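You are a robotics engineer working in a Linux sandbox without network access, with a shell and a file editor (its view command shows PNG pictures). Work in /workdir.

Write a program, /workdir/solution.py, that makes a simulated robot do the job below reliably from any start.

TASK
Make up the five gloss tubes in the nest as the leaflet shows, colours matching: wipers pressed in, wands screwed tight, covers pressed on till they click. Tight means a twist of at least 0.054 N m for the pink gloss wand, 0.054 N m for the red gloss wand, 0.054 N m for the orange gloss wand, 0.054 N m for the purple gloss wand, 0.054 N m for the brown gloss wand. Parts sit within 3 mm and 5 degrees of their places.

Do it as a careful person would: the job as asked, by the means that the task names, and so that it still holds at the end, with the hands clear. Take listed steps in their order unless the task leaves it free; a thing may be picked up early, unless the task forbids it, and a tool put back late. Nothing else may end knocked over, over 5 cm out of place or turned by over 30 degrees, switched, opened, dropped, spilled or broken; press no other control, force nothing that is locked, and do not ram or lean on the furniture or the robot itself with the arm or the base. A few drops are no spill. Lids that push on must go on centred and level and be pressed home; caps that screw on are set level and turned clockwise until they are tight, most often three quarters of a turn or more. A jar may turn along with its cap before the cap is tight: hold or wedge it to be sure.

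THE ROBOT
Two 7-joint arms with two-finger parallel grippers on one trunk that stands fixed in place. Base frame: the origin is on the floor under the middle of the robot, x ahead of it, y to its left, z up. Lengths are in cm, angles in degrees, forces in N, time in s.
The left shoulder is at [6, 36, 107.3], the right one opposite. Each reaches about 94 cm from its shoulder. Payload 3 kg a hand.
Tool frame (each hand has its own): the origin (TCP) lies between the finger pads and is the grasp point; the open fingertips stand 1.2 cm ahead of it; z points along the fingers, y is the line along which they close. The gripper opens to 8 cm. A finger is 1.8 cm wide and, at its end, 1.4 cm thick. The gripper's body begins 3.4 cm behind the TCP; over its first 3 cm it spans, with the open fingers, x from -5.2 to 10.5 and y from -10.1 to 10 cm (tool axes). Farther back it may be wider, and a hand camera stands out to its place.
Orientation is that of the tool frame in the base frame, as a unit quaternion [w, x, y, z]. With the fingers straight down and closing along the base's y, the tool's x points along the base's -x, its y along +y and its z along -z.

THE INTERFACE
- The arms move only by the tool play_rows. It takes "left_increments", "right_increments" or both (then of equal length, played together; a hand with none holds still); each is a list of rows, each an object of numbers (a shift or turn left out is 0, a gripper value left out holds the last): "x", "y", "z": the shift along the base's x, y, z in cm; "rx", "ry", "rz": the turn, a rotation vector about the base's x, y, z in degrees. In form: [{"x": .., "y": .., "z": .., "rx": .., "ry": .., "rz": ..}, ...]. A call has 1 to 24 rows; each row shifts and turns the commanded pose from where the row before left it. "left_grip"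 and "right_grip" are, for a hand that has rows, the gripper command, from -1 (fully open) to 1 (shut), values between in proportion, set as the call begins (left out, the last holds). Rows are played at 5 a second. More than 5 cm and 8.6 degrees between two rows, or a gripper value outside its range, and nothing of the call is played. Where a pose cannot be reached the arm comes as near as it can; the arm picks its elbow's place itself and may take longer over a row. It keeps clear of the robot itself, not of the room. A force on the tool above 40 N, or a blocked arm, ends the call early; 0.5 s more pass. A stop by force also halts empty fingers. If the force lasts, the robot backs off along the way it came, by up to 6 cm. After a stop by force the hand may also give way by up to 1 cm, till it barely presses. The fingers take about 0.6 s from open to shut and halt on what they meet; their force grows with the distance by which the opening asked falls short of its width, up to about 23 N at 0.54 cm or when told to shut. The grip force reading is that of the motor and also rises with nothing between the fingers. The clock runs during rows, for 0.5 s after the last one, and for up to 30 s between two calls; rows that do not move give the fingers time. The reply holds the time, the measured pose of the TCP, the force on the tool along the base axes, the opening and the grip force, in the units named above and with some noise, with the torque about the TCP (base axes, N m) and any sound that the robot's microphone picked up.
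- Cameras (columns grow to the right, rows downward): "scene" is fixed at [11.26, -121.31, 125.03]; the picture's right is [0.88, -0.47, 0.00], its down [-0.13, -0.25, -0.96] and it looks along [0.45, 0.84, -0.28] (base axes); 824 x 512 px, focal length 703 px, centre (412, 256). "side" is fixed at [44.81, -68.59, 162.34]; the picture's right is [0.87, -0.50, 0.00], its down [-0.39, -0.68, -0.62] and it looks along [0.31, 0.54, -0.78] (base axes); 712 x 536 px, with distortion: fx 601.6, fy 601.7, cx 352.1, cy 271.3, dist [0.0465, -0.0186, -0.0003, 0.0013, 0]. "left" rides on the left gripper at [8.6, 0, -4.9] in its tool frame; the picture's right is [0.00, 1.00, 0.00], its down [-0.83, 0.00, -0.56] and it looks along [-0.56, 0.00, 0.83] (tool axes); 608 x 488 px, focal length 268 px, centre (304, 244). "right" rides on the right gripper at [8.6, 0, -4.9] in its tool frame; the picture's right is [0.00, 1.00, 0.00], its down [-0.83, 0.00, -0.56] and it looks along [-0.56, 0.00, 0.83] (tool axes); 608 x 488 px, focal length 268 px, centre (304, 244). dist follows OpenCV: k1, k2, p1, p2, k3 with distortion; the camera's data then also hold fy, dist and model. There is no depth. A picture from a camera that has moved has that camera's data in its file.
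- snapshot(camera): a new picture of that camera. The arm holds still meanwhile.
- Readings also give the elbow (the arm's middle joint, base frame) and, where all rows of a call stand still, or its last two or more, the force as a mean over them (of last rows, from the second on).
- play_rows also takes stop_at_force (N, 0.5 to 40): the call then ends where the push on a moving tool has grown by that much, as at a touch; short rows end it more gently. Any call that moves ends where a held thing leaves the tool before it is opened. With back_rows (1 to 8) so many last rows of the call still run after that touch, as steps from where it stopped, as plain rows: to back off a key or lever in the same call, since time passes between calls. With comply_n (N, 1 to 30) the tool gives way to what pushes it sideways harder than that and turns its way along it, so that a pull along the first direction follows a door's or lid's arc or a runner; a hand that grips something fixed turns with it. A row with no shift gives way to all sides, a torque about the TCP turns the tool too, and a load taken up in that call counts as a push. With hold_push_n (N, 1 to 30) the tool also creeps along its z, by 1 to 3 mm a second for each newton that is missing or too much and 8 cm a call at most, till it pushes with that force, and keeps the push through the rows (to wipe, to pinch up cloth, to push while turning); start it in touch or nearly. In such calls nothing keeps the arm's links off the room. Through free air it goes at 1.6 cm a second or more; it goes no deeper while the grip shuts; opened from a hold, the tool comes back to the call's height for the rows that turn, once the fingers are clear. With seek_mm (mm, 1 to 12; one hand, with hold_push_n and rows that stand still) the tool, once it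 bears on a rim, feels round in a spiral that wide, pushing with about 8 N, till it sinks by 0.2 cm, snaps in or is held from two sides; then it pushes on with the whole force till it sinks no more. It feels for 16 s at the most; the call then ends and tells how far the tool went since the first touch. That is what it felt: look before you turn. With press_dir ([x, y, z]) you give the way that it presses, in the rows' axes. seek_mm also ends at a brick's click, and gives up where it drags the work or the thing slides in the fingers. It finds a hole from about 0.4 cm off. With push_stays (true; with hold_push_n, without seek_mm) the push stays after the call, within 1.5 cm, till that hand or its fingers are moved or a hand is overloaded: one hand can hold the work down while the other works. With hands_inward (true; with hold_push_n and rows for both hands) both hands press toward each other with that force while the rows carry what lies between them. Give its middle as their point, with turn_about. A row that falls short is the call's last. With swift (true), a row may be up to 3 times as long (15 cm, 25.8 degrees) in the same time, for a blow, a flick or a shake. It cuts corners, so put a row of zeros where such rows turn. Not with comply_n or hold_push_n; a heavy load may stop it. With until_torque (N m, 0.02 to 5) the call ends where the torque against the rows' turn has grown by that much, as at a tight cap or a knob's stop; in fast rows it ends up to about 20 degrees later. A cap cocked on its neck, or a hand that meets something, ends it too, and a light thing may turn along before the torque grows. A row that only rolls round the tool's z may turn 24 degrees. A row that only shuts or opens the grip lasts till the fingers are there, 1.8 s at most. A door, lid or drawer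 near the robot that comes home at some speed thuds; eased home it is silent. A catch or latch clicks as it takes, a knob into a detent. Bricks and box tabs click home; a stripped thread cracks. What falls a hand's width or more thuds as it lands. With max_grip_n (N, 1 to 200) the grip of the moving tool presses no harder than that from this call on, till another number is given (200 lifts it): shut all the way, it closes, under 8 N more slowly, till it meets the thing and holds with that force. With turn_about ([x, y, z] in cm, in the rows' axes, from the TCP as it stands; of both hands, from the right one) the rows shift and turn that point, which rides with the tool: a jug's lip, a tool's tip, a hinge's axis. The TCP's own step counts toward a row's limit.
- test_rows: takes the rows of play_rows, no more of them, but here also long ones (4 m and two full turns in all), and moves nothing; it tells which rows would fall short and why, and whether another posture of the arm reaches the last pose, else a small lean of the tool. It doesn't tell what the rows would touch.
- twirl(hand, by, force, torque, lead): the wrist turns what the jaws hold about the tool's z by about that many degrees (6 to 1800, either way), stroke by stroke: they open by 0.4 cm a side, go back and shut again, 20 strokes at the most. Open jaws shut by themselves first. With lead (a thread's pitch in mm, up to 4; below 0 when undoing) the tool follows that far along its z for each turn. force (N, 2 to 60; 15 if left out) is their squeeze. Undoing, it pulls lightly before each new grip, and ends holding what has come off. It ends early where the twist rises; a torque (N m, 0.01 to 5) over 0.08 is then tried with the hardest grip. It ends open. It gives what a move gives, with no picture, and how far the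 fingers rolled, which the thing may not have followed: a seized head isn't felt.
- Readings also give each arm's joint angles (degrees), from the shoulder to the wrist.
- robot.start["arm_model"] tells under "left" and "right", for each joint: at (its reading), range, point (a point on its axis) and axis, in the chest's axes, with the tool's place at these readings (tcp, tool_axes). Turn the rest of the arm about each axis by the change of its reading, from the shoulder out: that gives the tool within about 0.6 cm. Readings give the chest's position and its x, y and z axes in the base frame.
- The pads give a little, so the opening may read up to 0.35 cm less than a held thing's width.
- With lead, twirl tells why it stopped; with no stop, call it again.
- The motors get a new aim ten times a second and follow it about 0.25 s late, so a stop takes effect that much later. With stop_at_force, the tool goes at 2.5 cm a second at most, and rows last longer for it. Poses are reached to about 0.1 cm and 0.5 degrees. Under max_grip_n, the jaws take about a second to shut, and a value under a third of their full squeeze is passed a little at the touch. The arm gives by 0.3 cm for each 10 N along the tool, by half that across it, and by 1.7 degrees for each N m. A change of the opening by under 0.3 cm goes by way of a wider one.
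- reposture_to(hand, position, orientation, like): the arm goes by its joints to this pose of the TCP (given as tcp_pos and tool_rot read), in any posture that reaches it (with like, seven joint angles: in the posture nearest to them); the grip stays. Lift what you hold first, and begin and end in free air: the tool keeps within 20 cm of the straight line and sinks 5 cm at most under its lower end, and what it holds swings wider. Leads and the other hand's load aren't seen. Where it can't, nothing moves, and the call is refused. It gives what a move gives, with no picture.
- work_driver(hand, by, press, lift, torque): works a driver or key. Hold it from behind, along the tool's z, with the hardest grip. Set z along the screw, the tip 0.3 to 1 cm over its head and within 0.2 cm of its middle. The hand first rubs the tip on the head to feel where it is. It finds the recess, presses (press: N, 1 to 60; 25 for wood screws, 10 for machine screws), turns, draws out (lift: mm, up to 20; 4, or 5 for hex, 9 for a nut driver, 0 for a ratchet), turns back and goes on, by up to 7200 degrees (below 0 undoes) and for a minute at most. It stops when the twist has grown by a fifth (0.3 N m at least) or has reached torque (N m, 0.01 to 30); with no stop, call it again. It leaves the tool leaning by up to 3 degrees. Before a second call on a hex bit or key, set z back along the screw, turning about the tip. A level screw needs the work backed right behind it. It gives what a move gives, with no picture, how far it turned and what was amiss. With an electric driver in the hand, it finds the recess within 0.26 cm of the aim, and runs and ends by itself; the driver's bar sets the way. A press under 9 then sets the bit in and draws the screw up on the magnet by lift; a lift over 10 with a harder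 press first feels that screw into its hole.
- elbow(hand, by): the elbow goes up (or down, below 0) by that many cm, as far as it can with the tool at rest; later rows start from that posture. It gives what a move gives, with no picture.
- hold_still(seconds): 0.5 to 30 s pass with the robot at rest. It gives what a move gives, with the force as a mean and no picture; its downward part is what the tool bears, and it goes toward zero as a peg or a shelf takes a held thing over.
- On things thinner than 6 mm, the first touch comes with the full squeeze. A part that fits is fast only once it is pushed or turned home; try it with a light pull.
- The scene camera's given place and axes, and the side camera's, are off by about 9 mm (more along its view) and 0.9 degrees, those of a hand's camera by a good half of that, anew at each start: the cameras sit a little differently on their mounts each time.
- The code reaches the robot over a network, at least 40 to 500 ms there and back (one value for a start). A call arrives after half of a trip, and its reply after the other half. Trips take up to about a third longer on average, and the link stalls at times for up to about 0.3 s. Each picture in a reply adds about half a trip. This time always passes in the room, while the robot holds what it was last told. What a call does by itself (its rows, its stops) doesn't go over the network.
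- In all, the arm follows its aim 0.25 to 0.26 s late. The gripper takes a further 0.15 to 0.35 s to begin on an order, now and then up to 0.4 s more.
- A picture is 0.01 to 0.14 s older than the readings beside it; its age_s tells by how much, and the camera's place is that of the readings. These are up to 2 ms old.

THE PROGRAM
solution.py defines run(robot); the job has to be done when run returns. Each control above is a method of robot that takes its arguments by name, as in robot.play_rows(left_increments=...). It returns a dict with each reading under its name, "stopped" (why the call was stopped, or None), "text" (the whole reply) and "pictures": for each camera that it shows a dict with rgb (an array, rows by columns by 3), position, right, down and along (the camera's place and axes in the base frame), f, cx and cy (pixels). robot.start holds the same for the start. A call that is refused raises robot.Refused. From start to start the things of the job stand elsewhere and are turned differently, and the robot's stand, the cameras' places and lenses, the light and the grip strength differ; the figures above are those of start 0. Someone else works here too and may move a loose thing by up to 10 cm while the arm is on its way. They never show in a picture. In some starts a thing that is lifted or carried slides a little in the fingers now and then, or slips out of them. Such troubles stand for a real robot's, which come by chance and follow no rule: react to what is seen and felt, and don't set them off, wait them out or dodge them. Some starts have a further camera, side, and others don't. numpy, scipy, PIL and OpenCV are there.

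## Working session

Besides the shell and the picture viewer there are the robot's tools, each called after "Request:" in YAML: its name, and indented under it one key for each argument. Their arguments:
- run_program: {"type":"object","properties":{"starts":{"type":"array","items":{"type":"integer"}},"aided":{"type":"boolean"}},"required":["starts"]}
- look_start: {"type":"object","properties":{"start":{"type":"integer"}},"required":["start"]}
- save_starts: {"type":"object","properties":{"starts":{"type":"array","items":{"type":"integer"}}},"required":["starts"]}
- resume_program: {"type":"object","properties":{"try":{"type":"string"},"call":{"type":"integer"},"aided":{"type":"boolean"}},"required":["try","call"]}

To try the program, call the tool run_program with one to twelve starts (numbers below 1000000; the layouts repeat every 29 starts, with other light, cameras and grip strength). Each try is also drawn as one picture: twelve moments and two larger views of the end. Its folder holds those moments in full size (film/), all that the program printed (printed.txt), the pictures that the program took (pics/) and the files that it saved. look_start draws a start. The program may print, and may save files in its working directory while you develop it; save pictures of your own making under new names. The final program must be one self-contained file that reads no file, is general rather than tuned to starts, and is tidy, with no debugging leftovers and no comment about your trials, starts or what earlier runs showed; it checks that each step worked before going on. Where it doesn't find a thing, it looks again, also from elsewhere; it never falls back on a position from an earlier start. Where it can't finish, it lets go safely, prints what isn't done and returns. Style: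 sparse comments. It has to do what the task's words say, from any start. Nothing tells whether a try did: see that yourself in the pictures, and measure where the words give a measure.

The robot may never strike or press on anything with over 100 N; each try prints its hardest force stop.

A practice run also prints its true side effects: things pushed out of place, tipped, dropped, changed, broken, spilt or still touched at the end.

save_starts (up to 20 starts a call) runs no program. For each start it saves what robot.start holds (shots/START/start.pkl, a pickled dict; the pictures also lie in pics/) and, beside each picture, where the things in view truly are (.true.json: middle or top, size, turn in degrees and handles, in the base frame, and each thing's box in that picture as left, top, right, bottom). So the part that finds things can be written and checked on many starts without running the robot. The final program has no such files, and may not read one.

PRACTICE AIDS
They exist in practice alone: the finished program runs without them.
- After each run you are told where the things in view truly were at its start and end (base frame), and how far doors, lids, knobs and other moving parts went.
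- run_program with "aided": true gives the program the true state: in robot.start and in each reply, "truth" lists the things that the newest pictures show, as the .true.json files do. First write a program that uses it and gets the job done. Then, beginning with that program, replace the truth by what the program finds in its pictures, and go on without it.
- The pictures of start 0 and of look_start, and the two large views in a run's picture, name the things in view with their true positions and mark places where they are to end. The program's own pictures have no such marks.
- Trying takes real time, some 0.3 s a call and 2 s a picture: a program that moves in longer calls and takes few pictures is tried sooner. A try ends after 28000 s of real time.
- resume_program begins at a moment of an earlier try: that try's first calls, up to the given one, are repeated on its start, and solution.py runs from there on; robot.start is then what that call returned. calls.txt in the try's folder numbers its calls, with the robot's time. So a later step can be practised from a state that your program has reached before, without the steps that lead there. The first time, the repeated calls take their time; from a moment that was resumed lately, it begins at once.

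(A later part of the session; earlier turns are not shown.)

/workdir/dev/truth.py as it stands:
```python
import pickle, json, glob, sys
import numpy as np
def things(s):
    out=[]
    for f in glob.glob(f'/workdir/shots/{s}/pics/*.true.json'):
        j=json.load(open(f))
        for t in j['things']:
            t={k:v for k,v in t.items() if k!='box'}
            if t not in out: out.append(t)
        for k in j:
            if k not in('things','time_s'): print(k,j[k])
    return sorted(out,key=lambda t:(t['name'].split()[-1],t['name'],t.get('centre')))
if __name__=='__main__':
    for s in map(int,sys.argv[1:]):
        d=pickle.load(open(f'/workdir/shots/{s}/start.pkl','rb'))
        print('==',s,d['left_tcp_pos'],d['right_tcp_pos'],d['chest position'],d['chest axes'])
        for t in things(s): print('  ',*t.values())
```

```bash
cd /workdir && cat src/40_find.py src/50_plan.py
```

```text
# ---------------------------------------------------------------- finding the parts

def balance_white(views, board):
    spots = board.out([(x, y, 0.01) for x in (-12, -8, 9, 13) for y in range(-34, 35, 2)])
    for arm in {view.arm for view in views}:
        colours = [view.sample(view.project(spots))[view.shows(spots)] for view in views if view.arm is arm]
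        arm.white = np.median(np.concatenate(colours), 0) / BOARD_TINT


def outline(view, kind, pose, blockers):
    """The visible outline: points in the part's frame, their pixels and outward normals."""
    hulls, pieces = [], []
    for solid in kind.solids:
        pixels = view.project(pose.out(solid))
        order = cv2.convexHull(pixels.astype(np.float32), returnPoints=False)[:, 0]
        sides = np.roll(pixels[order], -1, 0) - pixels[order]
        hulls.append((solid[order], pixels[order], sides, unit(sides[:, ::-1] * (1, -1))))
    for corners, pixels, sides, normals in hulls:
        run = np.r_[0, np.cumsum(np.linalg.norm(sides, axis=1))]
        spacing = max(2.0, run[-1] / 120)
        share, index = np.modf(np.interp(np.arange(spacing / 2, run[-1], spacing), run, np.arange(len(run))))
        share, index = share[:, None], index.astype(int)
        piece = np.c_[corners[index] * (1 - share) + np.roll(corners, -1, 0)[index] * share,
                      pixels[index] + sides[index] * share, normals[index]]
        for _, others, _, facing in hulls:
            if others is not pixels:
                piece = piece[(((piece[:, 3:5] + piece[:, 5:])[:, None] - others) * facing).sum(2).max(1) > 0]
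        pieces.append(piece)
    rows = np.concatenate(pieces)
    points = pose.out(rows[:, :3])
    rows = rows[view.shows(points + 0.3 * unit(view.eye - points), blockers)]
    return rows[:, :3], rows[:, 3:5], rows[:, 5:]


def best_views(views, point, blockers, count=8):
    around = point + 0.9 * np.r_[np.eye(3), -np.eye(3)]
    views = [view for view in views if view.shows(around, blockers).sum() >= 3]
    return sorted(views, key=lambda view: np.linalg.norm(view.eye - point))[:count]


def agreement(part, views, blockers, slack=0.15):
    """The share of the outline that shows as an edge, with the part's colour on its inside only."""
    steps = [np.zeros(4)]
    for view in views:
        _, pixels, normals = outline(view, part.kind, part.pose, blockers)
        if len(pixels):
            reach = normals * max(1.5, slack * view.focal / np.linalg.norm(view.eye - part.middle))
            inner, outer = view.sample(pixels - reach), view.sample(pixels + reach)
            edge = ramp(np.linalg.norm(inner - outer, axis=1) / np.linalg.norm(inner + outer + 0.01, axis=1), 0.07, 0.2)
            inner, outer = (view.sample(pixels + side * reach, view.mask(part.colour)) for side in (-1, 1))
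            steps.append(np.maximum(inner, edge * min(0.7, 3 * inner.mean())) - outer)
    return float(np.concatenate(steps).mean())


def right_shade(part, views):
    """Orange and brown have nearly one hue and differ in strength."""
    points = np.concatenate([part.middle + (part.pose.out(part.kind.solids[0]) - part.middle) * k for k in (0.2, 0.5, 0.8)])
    chroma = np.percentile([view.hsv_at(points)[1:].prod(0) for view in views], 75)
    return {"orange": chroma > 0.58, "brown": chroma < 0.68}.get(part.colour, True)


def measure_outline(view, part, blockers, reach_cm):
    points, pixels, normals = outline(view, part.kind, part.pose, blockers)
    if not len(points):
        return points, pixels, normals
    reach = math.ceil(max(1.5, reach_cm * view.focal / np.linalg.norm(view.eye - part.middle)))
    offsets, colours = view.profiles(pixels, normals, reach)
    mask = view.profiles(pixels, normals, reach, view.mask(part.colour))[1]
    step = np.clip(np.roll(mask, 8, 1) - np.roll(mask, -8, 1), 0, 1)
    strength = np.linalg.norm(slope(colours), axis=2)
    found, height, index = peaks(offsets, strength, step ** 2 / (1 + (offsets / reach) ** 2))
    rows = np.arange(len(step))
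    clear = (height > 0.08 * np.linalg.norm(colours[rows, index], axis=1)) & (step[rows, index] > 0.4)
    return points[clear], (pixels + found[:, None] * normals)[clear], normals[clear]


def measure_rims(view, part, blockers, reach_cm):
    points = np.concatenate([cylinder(radius, part.kind.length, 0)[:24] for radius in part.kind.rims])
    places = part.pose.out(points)
    points = points[view.shows(places, blockers) & (unit(view.eye - places) @ part.pose.axes[:, 2] > 0.4)]
    if not len(points):
        return points, points[:, :2], points[:, :2]
    pixels = view.project(part.pose.out(points))
    normals = unit(view.project(part.pose.out(points + 0.01 * np.cross(UP, points))) - pixels)[:, ::-1] * (1, -1)
    reach = math.ceil(max(1.0, reach_cm * view.focal / np.linalg.norm(view.eye - part.middle)))
    offsets, colours = view.profiles(pixels, normals, reach)
    found, height, index = peaks(offsets, np.linalg.norm(slope(colours), axis=2), 1 / (1 + 4 * (offsets / reach) ** 2))
    clear = height > 0.1 * np.linalg.norm(colours[np.arange(len(colours)), index], axis=1)
    return points[clear], (pixels + found[:, None] * normals)[clear], normals[clear]


def fit_part(part, views, blockers, freedom, reaches=(0.7, 0.35, 0.15, 0.08)):
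    """The part, moved onto its outlines; freedom's rows are likely changes of x, y, z, yaw and lean."""
    start, amounts = np.r_[part.pose.pos, part.pose.yaw, part.pose.lean], np.zeros(len(freedom))

    def moved(amounts):
        values = start + amounts @ freedom
        return replace(part, pose=Pose(values[:3], *values[3:]))

    def misfit(amounts, measured):
        pose = moved(amounts).pose
        return np.concatenate([((view.project(pose.out(points)) - pixels) * normals).sum(1)
                               for view, points, pixels, normals in measured] + [[0.0]])

    for reach in reaches:
        measures = (measure_outline, measure_rims) if reach < 0.15 else (measure_outline,)
        measured = [(view, *measure(view, moved(amounts), blockers, reach)) for view in views for measure in measures]
        for _ in range(4):
            errors = misfit(amounts, measured)
            slopes = np.array([misfit(amounts + 0.01 * row, measured) - errors for row in np.eye(len(freedom))]) / 0.01
            weighted = slopes / (1 + (errors / (0.4 + 4 * reach)) ** 2)
            amounts = amounts - np.linalg.solve(weighted @ slopes.T + 4 * np.eye(len(freedom)), weighted @ errors + 4 * amounts)
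    return moved(amounts)


def freedom_of(part):
    if part.pose.plumb:
        return np.diag([1.0, 1.0, 0.02, 20.0 * (part.kind is TUBE), 0.0])[:4]
    return np.diag([1.0, 1.0, 0.5, 20.0, 10.0])


def band_end_down(part, views, blockers):
    """The cover, turned end for end if its gold band is at the other end."""
    ring = cylinder(part.kind.width / 2, 0.27, part.kind.length - 0.27)
    points, facing = part.pose.out(ring), unit(ring * (1, 1, 0)) @ part.pose.axes.T
    leads = [np.zeros(2)]
    for view in views:
        seen = view.shows(points, blockers) & ((unit(view.eye - points) * facing).sum(1) > 0.35)
        golden = np.clip(wrap(view.hsv_at(points)[0] - COLOURS[part.colour][0]), 0, 20).reshape(2, -1)
        leads.append((golden[0] - golden[1])[seen.reshape(2, -1).all(0)])
    if np.concatenate(leads).mean() > (-4 if part.pose.lean == 0 else 0):
        return part
    return replace(part, pose=Pose(part.pose.out(part.kind.length * UP), part.pose.yaw + 180, 180 - part.pose.lean))


def coloured_lumps(views, colour, board, blockers, known):
    """Lumps of space that have the colour in nearly every view, without the known boxes."""
    cell = 0.5
    grid = np.stack(np.meshgrid(*(np.arange(a, b, cell) for a, b in zip(*SEARCH)), indexing="ij"), -1)
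    points = board.out(grid.reshape(len(grid), -1, 3)).astype(np.float32)
    hits = sum(cv2.remap(view.mask(colour), view.project(points).astype(np.float32), None, cv2.INTER_NEAREST) for view in views)
    index = np.flatnonzero(hits > 1.9)
    points = points.reshape(-1, 3)[index]
    yes, votes = np.zeros(len(points)), np.zeros(len(points))
    for view in views:
        seen = np.flatnonzero(view.shows(points, blockers))
        columns, rows = np.round(view.project(points[seen])).astype(int).T
        mine = view.mask(colour)[rows, columns]
        others = np.max([view.mask(other)[rows, columns] for other in COLOURS if other != colour], 0)
        yes[seen] += mine
        votes[seen] += mine + (1 - mine) * (1 - 0.8 * others)
    solid = (yes > 1.9) & (yes > 0.66 * votes)
    for box in list(blockers) + known:
        solid[solid] = box.distance(points[solid]) > 0.3
    volume = np.zeros(grid.shape[:3], bool)
    volume.flat[index[solid]] = True
    labels, count = ndimage.label(volume)
    lumps = [points[labels.flat[index] == k + 1] for k in range(count)]
    return sorted((lump for lump in lumps if len(lump) * cell ** 3 > 1.5), key=len, reverse=True)[:8]


def poses_for(kind, lump, ground):
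    """The ways a part of this kind could stand, lie or lean in the lump."""
    middle = lump.mean(0)
    axis = np.linalg.eigh(np.cov(lump.T))[1][:, 2]
    turns = [(yaw, 0) for yaw in ((0, 30, 60) if kind is TUBE else (0,))]
    if kind is TUBE:
        turns += [(math.degrees(math.atan2(y, x)), math.degrees(math.acos(z))) for x, y, z in (axis, -axis) if abs(z) < 0.98]
    else:
        turns += [(yaw, 90) for yaw in range(0, 180 if kind is COVER else 360, 20)] + [(0, 180)] * (kind is not COVER)
    poses = []
    for yaw, lean in turns:
        pose = Pose(Pose(middle, yaw, lean).out(-kind.middle), yaw, lean)
        sunk = ground(middle) - pose.out(kind.solids[0])[:, 2].min()
        poses.append(pose.raised(sunk) if abs(sunk) < 1.2 else pose)
    return poses


def explain(part, lump, views, blockers, ground):
    """The part's best fit to the lump, and how well it agrees with the pictures."""
    views = best_views(views, lump.mean(0), blockers)
    if not views:
        return 0.0, part
    guesses = [replace(part, pose=pose) for pose in poses_for(part.kind, lump, ground)]
    guesses.sort(key=lambda guess: -agreement(guess, views[:4], blockers, 0.45))
    fits = [fit_part(guess, views, blockers, freedom_of(guess)) for guess in guesses[:3]]
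    score, best = max(((agreement(fit, views, blockers) + 0.04 * (fit.pose.lean == 0), fit) for fit in fits), key=lambda pair: pair[0])
    if not right_shade(best, views) or any(box.distance(best.middle) < 0.3 for box in blockers):
        return 0.0, best
    return score, band_end_down(best, views, blockers) if part.kind is COVER else best


# ---------------------------------------------------------------- choosing grasps

@dataclass
class Plan:
    cost: float
    arm: Arm
    held: Pose  # the part in the tool's frame
    source: Pose  # the part's poses, written with the tool's yaw
    target: Pose


def facings(kind, pose):
    """The same pose, written with each yaw at which the fingers can close on the part."""
    if not pose.plumb:
        return [pose, Pose(pose.pos, pose.yaw + 180, -pose.lean)]
    return [Pose(pose.pos, pose.yaw + turn, pose.lean) for turn in range(0, 360, 90 if kind is TUBE else 15)]


def facing_like(kind, pose, yaw):
    return min(facings(kind, pose), key=lambda facing: abs(wrap(facing.yaw - yaw)))


def holds(kind, lean):
    """Ways to hold a part that leans so, with their costs: mid-pad, or near a corner to clear the ground."""
    for tool_lean in (0, 10, -10, 20, -20, 28, -28, 36, -36, 45, -45, 54):
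        for across in (0.0, 0.4, -0.4):
            point = (across, 0, -max(kind.pad, 0.65 if across else 0))
            slant = wrap(lean - tool_lean)
            yield abs(across) * 2, Pose(Pose(point, 0, slant).out(-kind.grip * UP), 0, slant)


def best_plan(arms, part, target, around_source, around_target, ceiling, barred=()):
    """The cheapest way to take the part to the target in one grasp, or None."""
    kind, opening = part.kind, part.kind.width + JAW_GAP

    def options(arm, poses, held):
        found = []
        for pose in poses:
            tool = pose.carrier(held)
            if abs(tool.lean) < 62 and not any(arm is other and np.linalg.norm(tool.out(10 * UP) - bad.out(10 * UP)) < 1.5
                                               and abs(wrap(tool.yaw - bad.yaw)) < 40 for other, bad in barred):
                strain = max(arm.strain(tool), arm.strain(tool.at_height(ceiling + kind.length)))
                found.append((abs(tool.lean) / 12 + (tool.lean / 45) ** 4 + strain, pose))
        return sorted((option for option in found if option[0] < math.inf), key=lambda option: option[0])

    def cheapest(found, held, obstacles):
        least, choice = math.inf, None
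        for cost, pose in found:
            if cost < least:
                cost += crowding(pose.carrier(held), opening, obstacles)
                if cost < least:
                    least, choice = cost, pose
        return least, choice

    candidates = []
    sources, targets = facings(kind, part.pose), facings(kind, target)
    for arm, lean in itertools.product(arms, {source.lean for source in sources}):
        for cost, held in holds(kind, lean):
            picks = options(arm, [source for source in sources if source.lean == lean], held)
            places = picks and options(arm, targets, held)
            if places:
                candidates.append((cost + picks[0][0] + places[0][0], cost, arm, held, picks, places))
    best = Plan(math.inf, None, None, None, None)
    for bound, cost, arm, held, picks, places in sorted(candidates, key=lambda candidate: candidate[0]):
        if bound < best.cost and crowding(ORIGIN, opening, replace(part, pose=held).boxes()) < math.inf:
            pick_cost, source = cheapest(picks, held, around_source)
            place_cost, place = cheapest(places, held, around_target) if source else (math.inf, None)
            if cost + pick_cost + place_cost < best.cost:
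                best = Plan(cost + pick_cost + place_cost, arm, held, source, place)
    return best if best.arm else None
```

```bash
cd /workdir && cat src/60_cell.py src/70_job.py
```

```text
# ---------------------------------------------------------------- the work cell

SURVEY = [(-12, 14, 27, 0, 0), (-8, 36, 22, 0, 15), (2, 24, 19, 50, 0), (-2, 7, 15, 0, -15),
          (-2, 8, 22, -90, 10), (0, 40, 22, -90, 0), (-3, 30, 20, -170, 0), (0, 8, 17, -180, 22)]


class Cell:
    """What is where, and how to get about without touching it."""

    def __init__(self, robot):
        readings = dict(robot.start)
        self.arms = [Arm(robot, name, readings) for name in ("left", "right")]
        self.parts = [Part(kind, "white" if kind is WIPER else colour)
                      for kind in (TUBE, WIPER, WAND, COVER) for colour in COLOURS]
        self.board = None

    def others(self, *apart):
        loads = [arm.load for arm in self.arms]
        return [part for part in self.parts if part.pose and part not in apart and part not in loads]

    def column(self, slot):
        return [part for part in self.parts if part.slot == slot]

    def blockers(self, *apart):
        return furniture(self.board) + [part.boxes()[0] for part in self.others(*apart)]

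    def obstacles(self, *apart):
        fixed = furniture(self.board) + [Box(self.board, *shape) for shape in PRESS + PEGS]
        return fixed + [box for part in self.others(*apart) for box in part.boxes()]

    def ground(self, point):
        tops = [box.pose.pos[2] + box.half[2] for box in supports(self.board)
                if (np.abs(box.pose.into(point)[:2]) < box.half[:2]).all()]
        return max([top for top in tops if top < point[2]], default=self.board.pos[2] + BENCH[1][2])

    @property
    def ceiling(self):
        """The height above which nothing stands."""
        tops = [part.pose.out(part.kind.length * UP)[2] for part in self.others()]
        return max(tops + [self.board.pos[2] + 8.2]) + 1.2

    def flying(self, arm, pose):
        """The pose, raised as far as needed for hand and load to pass over everything."""
        points = hand_skin(3.0)[0]
        if arm.load:
            points = np.r_[points, arm.held.out(np.concatenate(arm.load.kind.solids + [[(0, 0, 0)]]))]
        return pose.raised(max(0.0, self.ceiling - pose.out(points)[:, 2].min()))

    def route(self, arm, goal):
        """Up, across and down to the goal; by way of the board's middle where the straight way is barred."""
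        start, obstacles = arm.pose, furniture(self.board) + [Box(self.board, *PRESS[1])]
        middle = self.board.out((-3, 10 * arm.side, 16))
        ways = [[start, goal], [start, Pose(middle, start.yaw), Pose(middle, goal.yaw), goal]]
        if max(abs(start.lean), abs(goal.lean)) > 25 and len(arm.between(start, goal, 100)) > 9:
            ways.reverse()
        for way, extra in itertools.product(ways, (0, 3, 7)):
            poses = [pose for a, b in zip(way, way[1:]) for pose in [a] + arm.between(a, b, 6, 12)]
            height = extra + max(self.flying(arm, pose.at_height(0)).pos[2] for pose in poses)
            poses, corners = ([pose.at_height(max(height, pose.pos[2])) for pose in group] for group in (poses, way))
            if all(crowding(pose, 3.0, obstacles) < math.inf for pose in poses[1:]) and arm.can_follow(corners + [goal]):
                return corners + [goal]
        return None

    def park(self, arm):
        if np.linalg.norm(arm.pose.pos - arm.rest.pos) > 2:
            route = self.route(arm, arm.rest)
            arm.move(*route or [self.flying(arm, arm.pose).raised(8)])
            if np.abs(np.subtract(arm.readings[arm.name + "_joint angles"], arm.posture))[[2, 4]].max() > 45 or not route:
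                w_last = Rotation.from_matrix(arm.rest.axes @ FINGERS_DOWN).as_quat()
                arm.call("reposture_to", hand=arm.name, position=arm.rest.pos.tolist(),
                         orientation=np.roll(w_last, 1).tolist(), like=arm.posture)

    def fly(self, arm, goal, width=None):
        """Takes the arm to a pose in free air; tells whether there was a way."""
        for other in self.arms:
            if other is not arm:
                self.park(other)
        route = arm.strain(goal) < math.inf and self.route(arm, goal)
        if route:
            arm.move(*route, width=width)
        return bool(route)

    def survey(self):
        views = []
        for arm in self.arms:
            for x, y, z, yaw, lean in SURVEY:
                if self.fly(arm, Pose(self.board.out((x, y * arm.side, z)), self.board.yaw + yaw * arm.side, lean), 3.0):
                    views.append(arm.look())
        return views

    def find_board(self):
        views = [arm.look() for arm in self.arms]
        self.board = guess_board(views)
        for ahead in (45, 60):
            if self.board is None:
                for arm in self.arms:
                    arm.move(arm.pose.at_height(115), Pose((ahead, 22 * arm.side, 115), 0, 10))
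                    views.append(arm.look())
                self.board = guess_board(views)
        if self.board is None:
            raise Setback("the board was not found")
        views = self.survey()
        self.board, misfit = calibrate(views, self.board, (3, 2, 1.2, 0.6, 0.25, 0.12, 0.08))
        if misfit > 0.4:
            raise Setback("the board could not be measured")
        balance_white(views, self.board)
        return views

    def identify(self, views):
        """Gives a place to each part that has none, where the pictures show it."""
        fixed = furniture(self.board)
        for colour in COLOURS:
            missing = [part for part in self.parts if part.colour == colour and part.pose is None]
            if not missing:
                continue
            known = [box for part in self.others() for box in part.boxes(0.2)]
            lumps = coloured_lumps(views, colour, self.board, fixed, known)
            fits = [[explain(part, lump, views, self.blockers(), self.ground) for lump in lumps] for part in missing]
            scores = np.array([[score for score, _ in row] for row in fits]).reshape(len(missing), len(lumps))
            for row, column in zip(*linear_sum_assignment(-scores)):
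                if scores[row, column] > 0.5:
                    missing[row].pose = fits[row][column][1].pose
        for pin in self.board.out(WIPER_PINS):
            missing = [part for part in self.parts if part.kind is WIPER and part.pose is None]
            if missing and all(np.linalg.norm(part.pose.pos - pin) > 1 for part in self.others()):
                guess = replace(missing[0], pose=Pose(pin))
                if agreement(guess, best_views(views, guess.middle, self.blockers(), 4), self.blockers()) > 0.3:
                    missing[0].pose = guess.pose

    def look_over(self, arm, hover, point, width=None):
        """Pictures from above the point and from the hover pose, where the arm stays."""
        shifts = [Pose((0, 0, 0), hover.yaw).out(shift) for shift in ((7, 0, 0), (-5, 0, 0), (3, 5, 0), (3, -5, 0), (0, 0, 6))]
        stands = sorted((hover.shifted(shift) for shift in shifts),
                        key=lambda pose: np.linalg.norm((pose.out((-8.6, 0, 4.9)) - point)[:2]))
        views = [arm.look()] if any(self.fly(arm, stand, width) for stand in stands) else []
        if not self.fly(arm, hover, width):
            raise Setback(f"the {arm.name} arm has no way there")
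        return views + [arm.look()]


# ---------------------------------------------------------------- the job

class Job(Cell):
    def __init__(self, robot):
        super().__init__(robot)
        self.barred = []

    def seat(self, kind, slot):
        column = self.column(slot)
        floor = Pose(self.board.out(POCKETS[slot]), self.board.yaw)
        return Pose(column[-1].pose.pos, floor.yaw).at_height(floor.pos[2] + kind.seat) if column else floor

    def plan(self, part, target, slot=None, standing_in=None):
        hosts = [] if slot is None else self.column(slot)
        return best_plan(self.arms, standing_in or part, target, self.obstacles(part), self.obstacles(part, *hosts),
                         self.ceiling, self.barred)

    def plan_stopover(self, part, slot):
        """A way to put the part down on the board so that one grasp can then fit it."""
        kind = part.kind
        raised = [box for box in self.obstacles(part) if box.corners()[:, 2].max() > self.board.pos[2] + 0.1]
        spots = []
        for xs, ys in itertools.product(((-11, -9, -7), (10, 12)), ((-14, -11, -8), (-4, 0, 4), (8, 11, 14))):
            places = self.board.out([(x, y, 0) for x in xs for y in ys])
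            room = np.min([box.distance(places + 0.5 * UP) for box in raised], 0)
            if room.max() > 2.5:
                spots.append(places[room.argmax()])
        stops = [Pose(spot, self.board.yaw) for spot in spots if kind is not WAND]
        if part.pose.axes[2, 2] < 0.9 or kind is WAND:
            for spot, heading in itertools.product(spots, (180, 135, -135, 90, -90)):
                lying = Pose(spot + kind.width / 2 * UP, self.board.yaw + heading, 90)
                axis = lying.out(np.linspace(-0.5, 0.5, 5)[:, None] * kind.length * UP)
                if min(box.distance(axis).min() for box in raised) > 2:
                    stops.append(Pose(axis[0], lying.yaw, 90))
        best, least = None, math.inf
        for stop in stops:
            second = self.plan(part, self.seat(kind, slot), slot, replace(part, pose=stop))
            first = second and second.cost < least and self.plan(part, stop)
            if first and first.cost + second.cost < least:
                best, least = first, first.cost + second.cost
        return best

    def measure(self, part, views, *apart):
        """Corrects the part's pose from close pictures; tells whether they show it there."""
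        blockers = self.blockers(part, *apart)
        fit = fit_part(part, views, blockers, freedom_of(part), (0.35, 0.15, 0.08, 0.08))
        seen = agreement(fit, views, blockers) > 0.2 and np.linalg.norm(fit.middle - part.middle) < 0.8
        if seen:
            part.pose = fit.pose
        return seen

    def pick(self, part, plan):
        arm, kind = plan.arm, part.kind
        views = self.look_over(arm, self.flying(arm, plan.source.carrier(plan.held)), part.middle, kind.width + JAW_GAP)
        if not self.measure(part, views):
            part.pose = None
            raise Setback("it is no longer where it was")
        source = facing_like(kind, part.pose, plan.source.yaw)
        tool = source.carrier(plan.held)
        arm.move(self.flying(arm, tool))
        if arm.feel(tool.raised(0.6), 5, 0.5) or arm.feel(tool, 5, 0.2):
            self.barred.append((arm, tool))
            raise Setback("the fingers met something")
        arm.settle(tool, 0.05)
        arm.jaws(0, 15 if kind is WIPER else 200)
        if abs(arm.opening - kind.width + 0.05) > 0.2:
            raise Setback("the fingers did not close on it")
        arm.load, arm.held = part, Pose(arm.pose.into(source.pos) * (1, 0, 1), 0, source.lean - arm.pose.lean)
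        arm.look()
        arm.move(arm.pose.raised(1.2), step=0.4)
        arm.move(self.flying(arm, arm.pose), step=1.5)

    def let_go(self, arm):
        part, arm.load = arm.load, None
        part.pose = arm.pose.carrying(arm.held)
        arm.jaws(part.kind.width + JAW_GAP)
        arm.move(self.flying(arm, arm.pose), step=1.5)

    def put_down(self, part, plan):
        arm = plan.arm
        tool = plan.target.carrier(arm.held)
        if not self.fly(arm, self.flying(arm, tool)):
            raise Setback(f"the {arm.name} arm has no way there")
        arm.look()
        if arm.feel(tool.raised(0.6), 4, 0.5):
            raise Setback("the place to put it down is taken")
        arm.feel(tool.raised(-0.05), 2, 0.1)
        self.let_go(arm)
        part.pose = plan.target

    def aim(self, kind, slot, views):
        """Where the part is to sit, measured in close pictures."""
        column = self.column(slot)
        if not column:
            return self.seat(kind, slot).shifted(nest_shift(views, self.board))
        if not self.measure(column[-1], views, *column):
            raise Setback(f"the {column[-1]} is not to be seen in its place")
        return self.seat(kind, slot)

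    def insert(self, part, slot, plan):
        arm, kind = plan.arm, part.kind
        depth = kind.mouth - kind.seat
        views = self.look_over(arm, self.flying(arm, plan.target.carrier(arm.held)), plan.target.pos)
        seat = facing_like(kind, self.aim(kind, slot, views), plan.target.yaw)
        for nudge in NUDGES:
            tool = Pose(seat.out((*nudge, 0)), seat.yaw).carrier(arm.held)
            arm.feel(tool.raised(depth + 0.7), 4, 0.5)
            arm.settle(tool.raised(depth + 0.7))
            arm.feel(tool.raised(depth + 0.3), 4, 0.2)
            arm.settle(tool.raised(depth + 0.3))
            arm.look()
            if not arm.feel(tool.raised(depth - 0.5), 2.5, 0.1) and (depth < 1 or not arm.feel(tool.raised(0.4), 4, 0.3)):
                arm.feel(tool.raised(-0.3), 2.5, 0.1)
            if arm.pose.pos[2] - tool.pos[2] < min(0.45 * depth, 0.6):
                self.let_go(arm)
                part.pose, part.slot = seat, slot
                return
            arm.move(arm.pose.at_height(tool.pos[2] + depth + 0.7), step=0.5)
        raise Setback("it would not go in")

    def stand_over(self, part, height, opening):
        """Brings an upright hand over a part in the nest; gives the arm and its pose at that height on the part."""
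        obstacles = self.obstacles(*self.column(part.slot))
        tools = [(arm, Pose(part.pose.out(height * UP), arm.pose.yaw + turn)) for arm in self.arms for turn in range(0, 360, 30)]

        def cost(arm, tool):
            way = len(arm.between(arm.pose, tool))
            return arm.strain(tool) + crowding(tool, opening, obstacles) + way / 10

        for arm, tool in sorted(tools, key=lambda pair: cost(*pair))[:6]:
            if self.fly(arm, self.flying(arm, tool), opening):
                return arm, tool
        raise Setback("no hand gets over it")

    def press(self, part):
        arm, tool = self.stand_over(part, part.kind.length + 1.2, 0.0)
        arm.jaws(0)
        arm.settle(self.flying(arm, tool), 0.08)
        for force in (8, 18, 28):
            arm.feel(tool.raised(-2.5), force, 0.12)
            arm.move(tool.raised(0.4), step=0.5)
            if any("snap" in each.heard or "click" in each.heard for each in self.arms):
                part.fast = True
                break
        arm.move(self.flying(arm, tool))
        arm.look()

    def screw(self, part):
        arm, tool = self.stand_over(part, WAND.grip + WAND.pad + 0.05, WAND.width + JAW_GAP)
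        if arm.feel(tool, 5, 0.4):
            raise Setback("the fingers met something")
        arm.settle(tool)
        arm.call("twirl", hand=arm.name, by=1000, force=15, torque=0.08, lead=2.5)
        arm.jaws(WAND.width + JAW_GAP)
        arm.move(Pose(tool.pos - 0.55 * UP, arm.easy_yaw(tool)))
        arm.jaws(0, 12)
        for _ in range(6):
            arm.play([{"rz": -1.5}] * 3 + STILL)
        arm.jaws(WAND.width + JAW_GAP)
        part.pose, part.fast = part.pose.raised(-0.6), True
        arm.move(self.flying(arm, arm.pose), step=1.5)
        arm.look()

    def bring(self, kind, slot):
        """Sets a part of this kind into the slot, by way of a stopover if one grasp cannot."""
        colour = "white" if kind is WIPER else list(COLOURS)[slot]
        for _ in range(3):
            spare = [part for part in self.parts if part.kind is kind and part.colour == colour and part.slot is None]
            if not any(part.pose for part in spare):
                self.identify(self.survey())
            spare = [part for part in spare if part.pose]
            if not spare:
                raise Setback("it was not found")
            plans = [(self.plan(part, self.seat(kind, slot), slot), part) for part in spare]
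            plan, part = min(plans, key=lambda pair: pair[0].cost if pair[0] else math.inf)
            if plan:
                self.pick(part, plan)
                self.insert(part, slot, plan)
                return
            plan = self.plan_stopover(part, slot)
            if not plan:
                break
            self.pick(part, plan)
            self.put_down(part, plan)
        raise Setback("no hand can get at it")

    def recover(self):
        for arm in self.arms:
            if arm.load:
                arm.load.pose = None
                arm.load = None
            arm.move(self.flying(arm, arm.pose), step=1.5)

    def work(self):
        self.identify(self.find_board())
        for level, kind in enumerate((TUBE, WIPER, WAND, COVER)):
            for _, slot in itertools.product(range(2), reversed(range(len(POCKETS)))):
                if len(self.column(slot)) != level:
                    continue
                try:
                    for arm in self.arms:
                        arm.heard = ""
                    self.bring(kind, slot)
                    part = self.column(slot)[-1]
                    if kind is WAND:
                        self.screw(part)
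                    elif kind is not TUBE:
                        self.press(part)
                except Setback as setback:
                    print(f"{list(COLOURS)[slot]} {kind.name}: {setback}")
                    self.recover()
        for arm in self.arms:
            self.park(arm)


NUDGES = [(0, 0), (0.1, 0), (-0.1, 0), (0, 0.1), (0, -0.1), (0.2, 0), (-0.2, 0)]


def run(robot):
    Job(robot).work()
```

```bash
cd /workdir && cat dev/tail.py dev/tr.py dev/off.py dev/mont.py; ls runs/013_start18 | head -20; ls runs/013_start18/pics | wc -l
```

```text
# ======== development wrappers
import pickle as _pk, time as _time, traceback as _tb
np.set_printoptions(precision=2, suppress=True, linewidth=200)
_LOG, _EV, _N, _CTX, _TRUTH, _OUT = [], [], [0], [''], {}, open('trace.txt', 'w')
def _say(*a):
    print(*a, file=_OUT); _OUT.flush()
_call = Arm.call
def _c(self, control, **k):
    _N[0] += 1
    r = _call(self, control, **k)
    for t in r.get('truth') or []:
        if t['name'] != 'wiper': _TRUTH[t['name'].replace(' gloss', '')] = t
    if control == 'snapshot':
        p = dict(r['pictures'][k['camera']]); p['rgb'] = cv2.imencode('.png', p['rgb'])[1]
        j = _JOB[0]
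        _LOG.append(dict(p, cam=k['camera'], tag=_CTX[0], n=_N[0], mount=self.mount.copy(), white=self.white.copy(),
                         board=j.board and (j.board.pos, j.board.yaw),
                         held=self.load and (str(self.load), self.held.pos, self.held.lean),
                         parts=[(str(q), q.pose and (q.pose.pos, q.pose.yaw, q.pose.lean), q.slot) for q in j.parts],
                         readings={a: b for a, b in self.readings.items() if a not in ('pictures', 'text')}))
        _say(f'   #{_N[0]} pic {len(_LOG) - 1}')
    elif control == 'test_rows':
        if 'short' in r['text']: _say(f'   #{_N[0]} test', r['text'][:200])
    else:
        h = self.name; R = self.readings
        extra = [l for l in r['text'].split('\n') if not l.startswith(('left_', 'right_', 'chest', 'time')) and 'joints allow' not in l]
        opts = {a: b for a, b in k.items() if 'incr' not in a and a != 'hand'}
        inh = ''
        if self.load and str(self.load) in _TRUTH:
            t = _TRUTH[str(self.load)]; inh = f"inhand {self.pose.into(t['centre']) - self.held.out(UP * self.load.kind.length / 2)} tilt {t['tilt']}"
        _say(f"   #{_N[0]} t{R['time']} {h[0]} {control[:5]} {len(k.get(h + '_increments', []))} {list(opts.values())} {self.pose.pos} {self.pose.yaw:.1f} {self.pose.lean:.1f} F{R[h + '_force']} T{R[h + '_torque'][2]} o{self.opening}", *extra, inh)
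    return r
Arm.call = _c
_JOB = [None]
def _wrap(cls, name):
    f = getattr(cls, name)
    def g(self, *a, **k):
        _JOB[0] = self
        old = _CTX[0]; _CTX[0] = name + ' ' + ' '.join(str(x) for x in a if isinstance(x, (Part, int)))
        d = ''
        for x in a:
            if isinstance(x, Plan):
                s, t = x.source.carrier(x.held), x.target.carrier(x.held)
                d = f'{x.arm.name} cost {x.cost:.1f} from {s.pos} {s.yaw:.0f} {s.lean:.0f} to {t.pos} {t.yaw:.0f} {t.lean:.0f}'
        if name != 'measure': _say(f'>{_CTX[0]} {d}')
        before = a[0].pose if name == 'measure' else None
        try:
            r = f(self, *a, **k)
        except Setback as e:
            _say(f'!{_CTX[0]}: {e}'); raise
        finally:
            _CTX[0] = old
        if name == 'measure':
            p = a[0]; t = _TRUTH.get(str(p))
            _say(f'=measure {p} {r} agree {agreement(p, a[1], self.blockers(p, *a[2:])):.2f} at {p.pose.pos} {p.pose.yaw:.1f} {p.pose.lean:.1f} moved {p.pose.pos - before.pos} {p.pose.yaw - before.yaw:.1f}', f"err {p.pose.out(UP * p.kind.length / 2) - t['centre']}" if t else '')
        if name == 'identify':
            for p in self.parts: _say('=', p, p.pose and f'{self.board.into(p.pose.pos)} {p.pose.yaw:.0f} {p.pose.lean:.0f}')
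        return r
    setattr(cls, name, g)
for _n in 'work find_board survey identify search pick insert put_down press screw measure plan_stopover recover inspect regrasp'.split():
    if hasattr(Job, _n): _wrap(Job, _n)
_run = run
def run(robot):
    try:
        _run(robot)
    except Exception:
        _tb.print_exc(file=_OUT); print(_tb.format_exc()[-600:])
    print('fast', ''.join(str(sum(p.fast for p in _JOB[0].column(s))) for s in range(5)), 'cpu', round(_time.process_time()))
    _OUT.flush(); _pk.dump(_LOG, open('log.pkl', 'wb'))
import sys,re
# usage: tr.py run [section regex] [occurrence] ; without regex: summary
L=open(f'/workdir/runs/{sys.argv[1]}/trace.txt').read().splitlines()
def short(l):
    l=re.sub(r'stopped in row (\d+) \(\w+ hand\): the force on the tool changed by as much as was asked; the commanded pose[^;]*?(?= heard| inhand|$)',r'TOUCH\1',l)
    l=re.sub(r'stops so far: \d+, the hardest at \d+ N','',l).replace('play_ ','').replace('the commanded pose is now the measured one','').replace(', ',',')
    return re.sub(r' +',' ',l).replace('[ ','[').replace(' ]',']')[:int(__import__('os').environ.get('W',260))]
if len(sys.argv)==2:
    for l in L:
        if l[0] in '>!' or l.startswith('=measure'): print(short(l))
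elif sys.argv[2].isdigit():
    n=0
    for l in L:
        m=re.match(r' +#(\d+)',l)
        if m: n=int(m[1])
        if int(sys.argv[2])<=n<=int(sys.argv[3]): print(short(l))
else:
    n=0;on=False
    for l in L:
        if l[0]=='>':
            on=bool(re.search(sys.argv[2],l)); n+=on
            if len(sys.argv)>3: on=on and str(n) in sys.argv[3:]
        if on and not re.search(r'play_ 2 \[\]',l): print(short(l))
import glob, sys, pickle, time, json
sys.path.insert(0,'/workdir/dev')
from mont import mont
for f in sorted(glob.glob('/workdir/src/*.py')): exec(compile(open(f).read(),f,'exec'))
np.set_printoptions(precision=2,suppress=True,linewidth=160)

from truth import things
def load(path):
    L=pickle.load(open(path+'/log.pkl','rb'))
    readings=dict(L[0]['readings'])
    arms={n:Arm(None,n,readings) for n in('left','right')}
    views=[]
    for p in L:
        readings.update(p['readings']); v=View(p,arms[p['cam']]); v.rgb=p['rgb']; v.tag=p.get('tag',''); views.append(v)
    return L,arms,views
def true_things(L):
    out={}
    for p in L:
        for t in p['readings'].get('truth') or []:
            out[(t['name'],tuple(t['centre']) if t['name']=='wiper' else 0)]=t
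    return list(out.values())
def true_board(T):
    r=[t for t in T if t['name']=='red gloss wand'][0]['centre']
    return np.array([r[0]+10,r[1]+21.5,75.9])
SURVEYS=[0,1,6,9,10,13,15,18,20,21,25,26]
KINDS={k.name:k for k in(TUBE,WIPER,WAND,COVER)}
def true_pose(t):
    k=KINDS[t['name'].split()[-1]]
    p=Pose(t['centre'],t['yaw'],t['tilt']); return k,Pose(p.out((0,0,-k.length/2)),p.yaw,p.lean)
def prepared(s):
    L,arms,views=load(f'/workdir/runs/011_start{s}')
    b,m=calibrate(views,guess_board(views[:2]),[3,2,1.2,.6,.25,.12,.08])
    return L,arms,views,b
class _R: pass
def job_for(L,arms,b):
    r=_R(); r.start=L[0]['readings']; j=Job(r); j.arms=list(arms.values()); j.board=b; return j
def crop(v,part,R=40,z=3,bl=(),c=None):
    u,w=np.clip(v.project(part.middle if c is None else c),R,v.size-R).astype(int)
    im=cv2.resize(v.rgb[w-R:w+R,u-R:u+R],None,fx=z,fy=z,interpolation=cv2.INTER_CUBIC)
    if part:
        for q in outline(v,part.kind,part.pose,bl)[1]: cv2.circle(im,tuple(np.round((q-(u-R,w-R)+.5)*z-.5).astype(int).tolist()),0,(0,255,0),1)
    return im
class Log:
    def __init__(s,run):
        s.L=pickle.load(open(f'/workdir/runs/{run}/log.pkl','rb'))
    def view(s,i):
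        p=dict(s.L[i]); p['rgb']=cv2.imdecode(p['rgb'],1); a=Arm(None,p['cam'],dict(p['readings']))
        last=[q for q in s.L if q['cam']==p['cam']][-1]; a.mount,a.white=last['mount'],last['white']
        v=View(p,a); v.rgb=p['rgb']; v.tag=p['tag']; return v
    def job(s,i):
        p=s.L[i]; r=_R(); r.start=p['readings']; j=Job(r); j.board=Pose(*s.L[-1]['board'])
        for q,(n,pose,slot) in zip(j.parts,p['parts']): q.pose=pose and Pose(*pose); q.slot=slot
        return j
    def truth(s,i,name):
        T=[t for t in s.L[i]['readings'].get('truth') or [] if t['name'].replace(' gloss','')==name]
        return T[0] if T else None
    def find(s,tag): return [i for i,p in enumerate(s.L) if __import__('re').search(tag,p['tag'])]
def named(j,n): return [p for p in j.parts if str(p)==n][0]
def show_fit(v,part,bl,R=70,z=3):
    im=crop(v,part,R,z,bl); u,w=np.clip(v.project(part.middle),R,v.size-R).astype(int)
    for m,c in((measure_outline,(255,255,0)),(measure_rims,(0,255,255))):
        for q in m(v,part,bl,.08)[1]: cv2.circle(im,tuple(np.round((q-(u-R,w-R)+.5)*z-.5).astype(int).tolist()),1,c,-1)
    return im
import pickle, numpy as np, cv2, sys
def mont(ims,cols=2,s=1.6,out='/workdir/view/a.png',labels=None):
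    ims=[cv2.resize(np.ascontiguousarray(i),None,fx=s,fy=s,interpolation=cv2.INTER_CUBIC) for i in ims]
    if labels:
        for i,l in zip(ims,labels): cv2.putText(i,str(l),(4,16),0,0.55,(255,255,0),1,cv2.LINE_AA)
    H=max(i.shape[0] for i in ims); W=max(i.shape[1] for i in ims)
    ims=[np.pad(i,((0,H-i.shape[0]),(0,W-i.shape[1]),(0,0))) for i in ims]
    cols=min(cols,len(ims))
    while len(ims)%cols: ims.append(np.zeros_like(ims[0]))
    im=np.vstack([np.hstack(ims[i:i+cols]) for i in range(0,len(ims),cols)])
    cv2.imwrite(out,im[...,::-1])
if __name__=='__main__':
    L=pickle.load(open(sys.argv[1]+'/log.pkl','rb'))
    idx=[int(i) for i in sys.argv[4:]] or range(len(L))
    mont([L[i]['rgb'] for i in idx],int(sys.argv[2]),float(sys.argv[3]),labels=[f"{i} {L[i].get('tag','')}" for i in idx])
calls.txt
film
film.png
log.pkl
pics
printed.txt
solution.py
trace.txt
288
```

```bash
cd /workdir && for s in 21 18 6; do echo == $s; cat runs/013_start$s/printed.txt | head -30; python dev/tr.py runs/013_start$s | head -100; done 2>&1 | cut -c1-200 | head -220
```

```text
== 21
brown tube: it would not go in
purple tube: it would not go in
red tube: it would not go in
pink tube: it would not go in
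brown tube: it was not found
purple tube: the fingers did not close on it
red tube: it was not found
pink tube: it would not go in
fast 00300 cpu 48
Traceback (most recent call last):
  File "/workdir/dev/tr.py", line 3, in <module>
    L=open(f'/workdir/runs/{sys.argv[1]}/trace.txt').read().splitlines()
      ~~~~^^^^^^^^^^^^^^^^^^^^^^^^^^^^^^^^^^^^^^^^^^
FileNotFoundError: [Errno 2] No such file or directory: '/workdir/runs/runs/013_start21/trace.txt'
== 18
orange tube: the left arm was stopped: stopped in row 6 (left hand): the force on the tool passed its limit at 40 N (the readings are from after the stop); the commanded pose is now the measured one
orange tube: it is no longer where it was
fast 33033 cpu 55
Traceback (most recent call last):
  File "/workdir/dev/tr.py", line 3, in <module>
    L=open(f'/workdir/runs/{sys.argv[1]}/trace.txt').read().splitlines()
      ~~~~^^^^^^^^^^^^^^^^^^^^^^^^^^^^^^^^^^^^^^^^^^
FileNotFoundError: [Errno 2] No such file or directory: '/workdir/runs/runs/013_start18/trace.txt'
== 6
pink tube: it would not go in
pink tube: reposture_to was refused: it found no way there; nothing moved
fast 03333 cpu 47
Traceback (most recent call last):
  File "/workdir/dev/tr.py", line 3, in <module>
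    L=open(f'/workdir/runs/{sys.argv[1]}/trace.txt').read().splitlines()
      ~~~~^^^^^^^^^^^^^^^^^^^^^^^^^^^^^^^^^^^^^^^^^^
FileNotFoundError: [Errno 2] No such file or directory: '/workdir/runs/runs/013_start6/trace.txt'
```

```bash
cd /workdir && W=190 python dev/tr.py 013_start6 | head -120
```

```text
>work 
>find_board 
>survey 
>identify 
>pick brown tube right cost 0.1 from [32.48 18.74 79.84] 146 0 to [52.5 -16.04 81.54] 90 0
=measure brown tube True agree 0.85 at [32.52 18.77 74.94] 54.2 0.0 moved [0.04 0.04 -0.] -1.5 err [0.02 -0.03 -0.06]
>insert brown tube 4 right cost 0.1 from [32.48 18.74 79.84] 146 0 to [52.5 -16.04 81.54] 90 0
>pick purple tube left cost 0.1 from [36.38 -13.03 80.76] 301 0 to [52.5 -11.04 81.54] 270 0
=measure purple tube True agree 0.92 at [36.39 -13. 75.87] 30.0 0.0 moved [0.01 0.04 0.01] -1.4 err [-0.01 0. -0.03]
>insert purple tube 3 left cost 0.1 from [36.38 -13.03 80.76] 301 0 to [52.5 -11.04 81.54] 270 0
>pick orange tube left cost 0.0 from [44.87 -2.01 80.77] 266 0 to [52.49 -6.04 81.54] 270 0
=measure orange tube True agree 0.94 at [44.92 -2. 75.87] 89.2 0.0 moved [0.06 0.01 0.] 3.5 err [0.02 0. -0.03]
>insert orange tube 2 left cost 0.0 from [44.87 -2.01 80.77] 266 0 to [52.49 -6.04 81.54] 270 0
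>pick red tube right cost 0.0 from [38.67 4.66 80.76] 97 0 to [52.49 -1.04 81.54] 90 0
=measure red tube True agree 0.93 at [38.72 4.68 75.85] 8.4 0.0 moved [0.04 0.02 -0.] 1.2 err [0.02 -0.02 -0.05]
>insert red tube 1 right cost 0.0 from [38.67 4.66 80.76] 97 0 to [52.49 -1.04 81.54] 90 0
>plan_stopover pink tube 0 
>pick pink tube left cost 3.4 from [40.32 36.34 76.55] 290 0 to [40.37 -0.92 77.5] 315 1
=measure pink tube True agree 0.93 at [42.16 31.34 75.93] 109.8 92.7 moved [0.05 -0.02 -0.08] -0.0 err [0.01 -0.09 -0.24]
>put_down pink tube left cost 3.4 from [40.32 36.34 76.55] 290 0 to [40.37 -0.92 77.5] 315 1
>pick pink tube right cost 14.0 from [40.52 -1.07 77.58] 495 45 to [51.75 3.96 81.72] 0 -45
=measure pink tube True agree 0.76 at [43.95 -4.56 76.62] 314.9 -89.6 moved [-0.16 0.09 -0.22] -0.1 err [-0.06 -0.04 -0.26]
>insert pink tube 0 right cost 14.0 from [40.52 -1.07 77.58] 495 45 to [51.75 3.96 81.72] 0 -45
!insert pink tube 0: it would not go in
>recover 
>survey 
!survey : reposture_to was refused: it found no way there; nothing moved
>recover 
>pick white wiper right cost 0.1 from [45.49 23.46 79.12] 90 0 to [52.51 -16. 85.27] 75 0
=measure white wiper True agree 0.93 at [45.48 23.49 77.05] 0.0 0.0 moved [-0.01 0.04 0.] 0.0 
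>insert white wiper 4 right cost 0.1 from [45.49 23.46 79.12] 90 0 to [52.51 -16. 85.27] 75 0
=measure brown tube True agree 0.89 at [52.51 -16. 76.64] 89.9 0.0 moved [-0. 0. -0.] -0.1 err [0.01 0. -0.06]
>press white wiper 
>pick white wiper right cost 0.1 from [40.49 23.46 79.12] 90 0 to [52.49 -11.03 85.27] 75 0
=measure white wiper True agree 0.91 at [40.48 23.48 77.05] 0.0 0.0 moved [-0. 0.02 0.] 0.0 
>insert white wiper 3 right cost 0.1 from [40.49 23.46 79.12] 90 0 to [52.49 -11.03 85.27] 75 0
=measure purple tube True agree 0.94 at [52.47 -11. 76.64] 269.7 0.0 moved [-0.02 0.02 0.] -0.3 err [-0.03 -0. -0.06]
>press white wiper 
>pick white wiper left cost 0.1 from [50.49 23.46 79.12] 300 0 to [52.49 -6.02 85.27] 270 0
=measure white wiper True agree 0.92 at [50.5 23.48 77.05] 0.0 0.0 moved [0.02 0.02 0.] 0.0 
>insert white wiper 2 left cost 0.1 from [50.49 23.46 79.12] 300 0 to [52.49 -6.02 85.27] 270 0
=measure orange tube True agree 0.96 at [52.51 -5.97 76.64] 270.7 0.0 moved [0.03 0.05 0.] 0.6 err [0.01 0.03 -0.06]
>press white wiper 
>pick white wiper left cost 0.1 from [55.49 23.46 79.12] 300 0 to [52.49 -1.03 85.27] 270 0
=measure white wiper True agree 0.91 at [55.48 23.48 77.05] 0.0 0.0 moved [-0. 0.01 0.01] 0.0 
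>insert white wiper 1 left cost 0.1 from [55.49 23.46 79.12] 300 0 to [52.49 -1.03 85.27] 270 0
=measure red tube True agree 0.95 at [52.47 -1.01 76.64] 89.9 0.0 moved [-0.02 0.01 -0.] -0.2 err [-0.03 -0.01 -0.06]
>press white wiper 
>pick brown wand right cost 0.9 from [50.5 -27.52 83.41] 45 0 to [52.51 -16. 84.99] 75 0
=measure brown wand True agree 0.94 at [50.5 -27.49 76.35] 0.0 0.0 moved [-0. 0.03 -0.01] 0.0 
>insert brown wand 4 right cost 0.9 from [50.5 -27.52 83.41] 45 0 to [52.51 -16. 84.99] 75 0
=measure white wiper True agree 0.72 at [52.51 -16.01 83.19] 75.0 0.0 moved [-0. -0.01 -0.] 0.0 
>screw brown wand 
>pick purple wand left cost 1.1 from [45.48 -27.5 83.41] 225 0 to [52.47 -11. 84.99] 270 0
=measure purple wand True agree 0.98 at [45.51 -27.52 76.37] 0.0 0.0 moved [0.03 -0.02 0.01] 0.0 err [0.01 -0.02 -0.03]
>insert purple wand 3 left cost 1.1 from [45.48 -27.5 83.41] 225 0 to [52.47 -11. 84.99] 270 0
=measure white wiper True agree 0.80 at [52.49 -10.95 83.19] 75.0 0.0 moved [0.03 0.05 -0.] 0.0 
>screw purple wand 
>pick orange wand right cost 0.9 from [60.5 -27.51 83.4] 45 0 to [52.51 -5.97 84.99] 75 0
=measure orange wand True agree 0.98 at [60.47 -27.49 76.36] 0.0 0.0 moved [-0.03 0.03 0.] 0.0 err [-0.03 0.01 -0.04]
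>insert orange wand 2 right cost 0.9 from [60.5 -27.51 83.4] 45 0 to [52.51 -5.97 84.99] 75 0
=measure white wiper True agree 0.79 at [52.49 -6.06 83.19] 270.0 0.0 moved [-0.02 -0.09 -0.] 0.0 
>screw orange wand 
>pick red wand left cost 0.9 from [40.48 -27.5 83.4] 255 0 to [52.47 -1.01 84.99] 270 0
=measure red wand True agree 0.98 at [40.5 -27.52 76.37] 0.0 0.0 moved [0.02 -0.02 0.02] 0.0 err [0. -0.02 -0.03]
>insert red wand 1 left cost 0.9 from [40.48 -27.5 83.4] 255 0 to [52.47 -1.01 84.99] 270 0
=measure white wiper True agree 0.83 at [52.48 -1. 83.19] 270.0 0.0 moved [0.01 0.02 -0.] 0.0 
>screw red wand 
>pick brown cover right cost 1.7 from [43.31 -32.3 78.14] 90 0 to [52.51 -16.01 85.14] 75 0
=measure brown cover True agree 0.85 at [43.27 -32.3 75.84] 0.0 0.0 moved [-0.04 0. -0.] 0.0 
>insert brown cover 4 right cost 1.7 from [43.31 -32.3 78.14] 90 0 to [52.51 -16.01 85.14] 75 0
=measure brown wand True agree 0.53 at [52.5 -16. 77.34] 75.0 0.0 moved [-0.01 0.01 0.] 0.0 
>press brown cover 
>pick purple cover left cost 0.1 from [40.67 -15.03 78.15] 240 0 to [52.49 -10.95 85.14] 270 0
=measure purple cover True agree 0.91 at [40.69 -15. 75.86] 0.0 0.0 moved [0.02 0.03 0.] 0.0 
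>insert purple cover 3 left cost 0.1 from [40.67 -15.03 78.15] 240 0 to [52.49 -10.95 85.14] 270 0
=measure purple wand True agree 0.64 at [52.48 -11.03 77.35] 270.0 0.0 moved [-0.01 -0.08 0.01] 0.0 err [-0.02 -0.03 -0.05]
>press purple cover 
>pick orange cover right cost 5.2 from [55.02 -32.71 78.41] 90 -20 to [52.19 -6.58 85.42] 60 -20
=measure orange cover True agree 0.95 at [55. -32.13 75.84] 0.0 0.0 moved [-0.02 -0.01 0.] 0.0 err [-0. -0.03 -0.06]
>insert orange cover 2 right cost 5.2 from [55.02 -32.71 78.41] 90 -20 to [52.19 -6.58 85.42] 60 -20
=measure orange wand True agree 0.50 at [52.44 -6.04 77.36] 75.0 0.0 moved [-0.05 0.01 0.01] 0.0 err [-0.06 -0.04 -0.04]
>press orange cover 
>pick red cover right cost 0.8 from [63.08 -11.02 78.16] 150 0 to [52.48 -1. 85.14] 75 0
=measure red cover True agree 0.93 at [63.12 -11. 75.86] 0.0 0.0 moved [0.04 0.02 0.] 0.0 err [0.02 0. -0.04]
>insert red cover 1 right cost 0.8 from [63.08 -11.02 78.16] 150 0 to [52.48 -1. 85.14] 75 0
=measure red wand True agree 0.57 at [52.48 -1. 77.34] 270.0 0.0 moved [0.01 -0. -0.] 0.0 err [-0.02 0. -0.06]
>press red cover 
```

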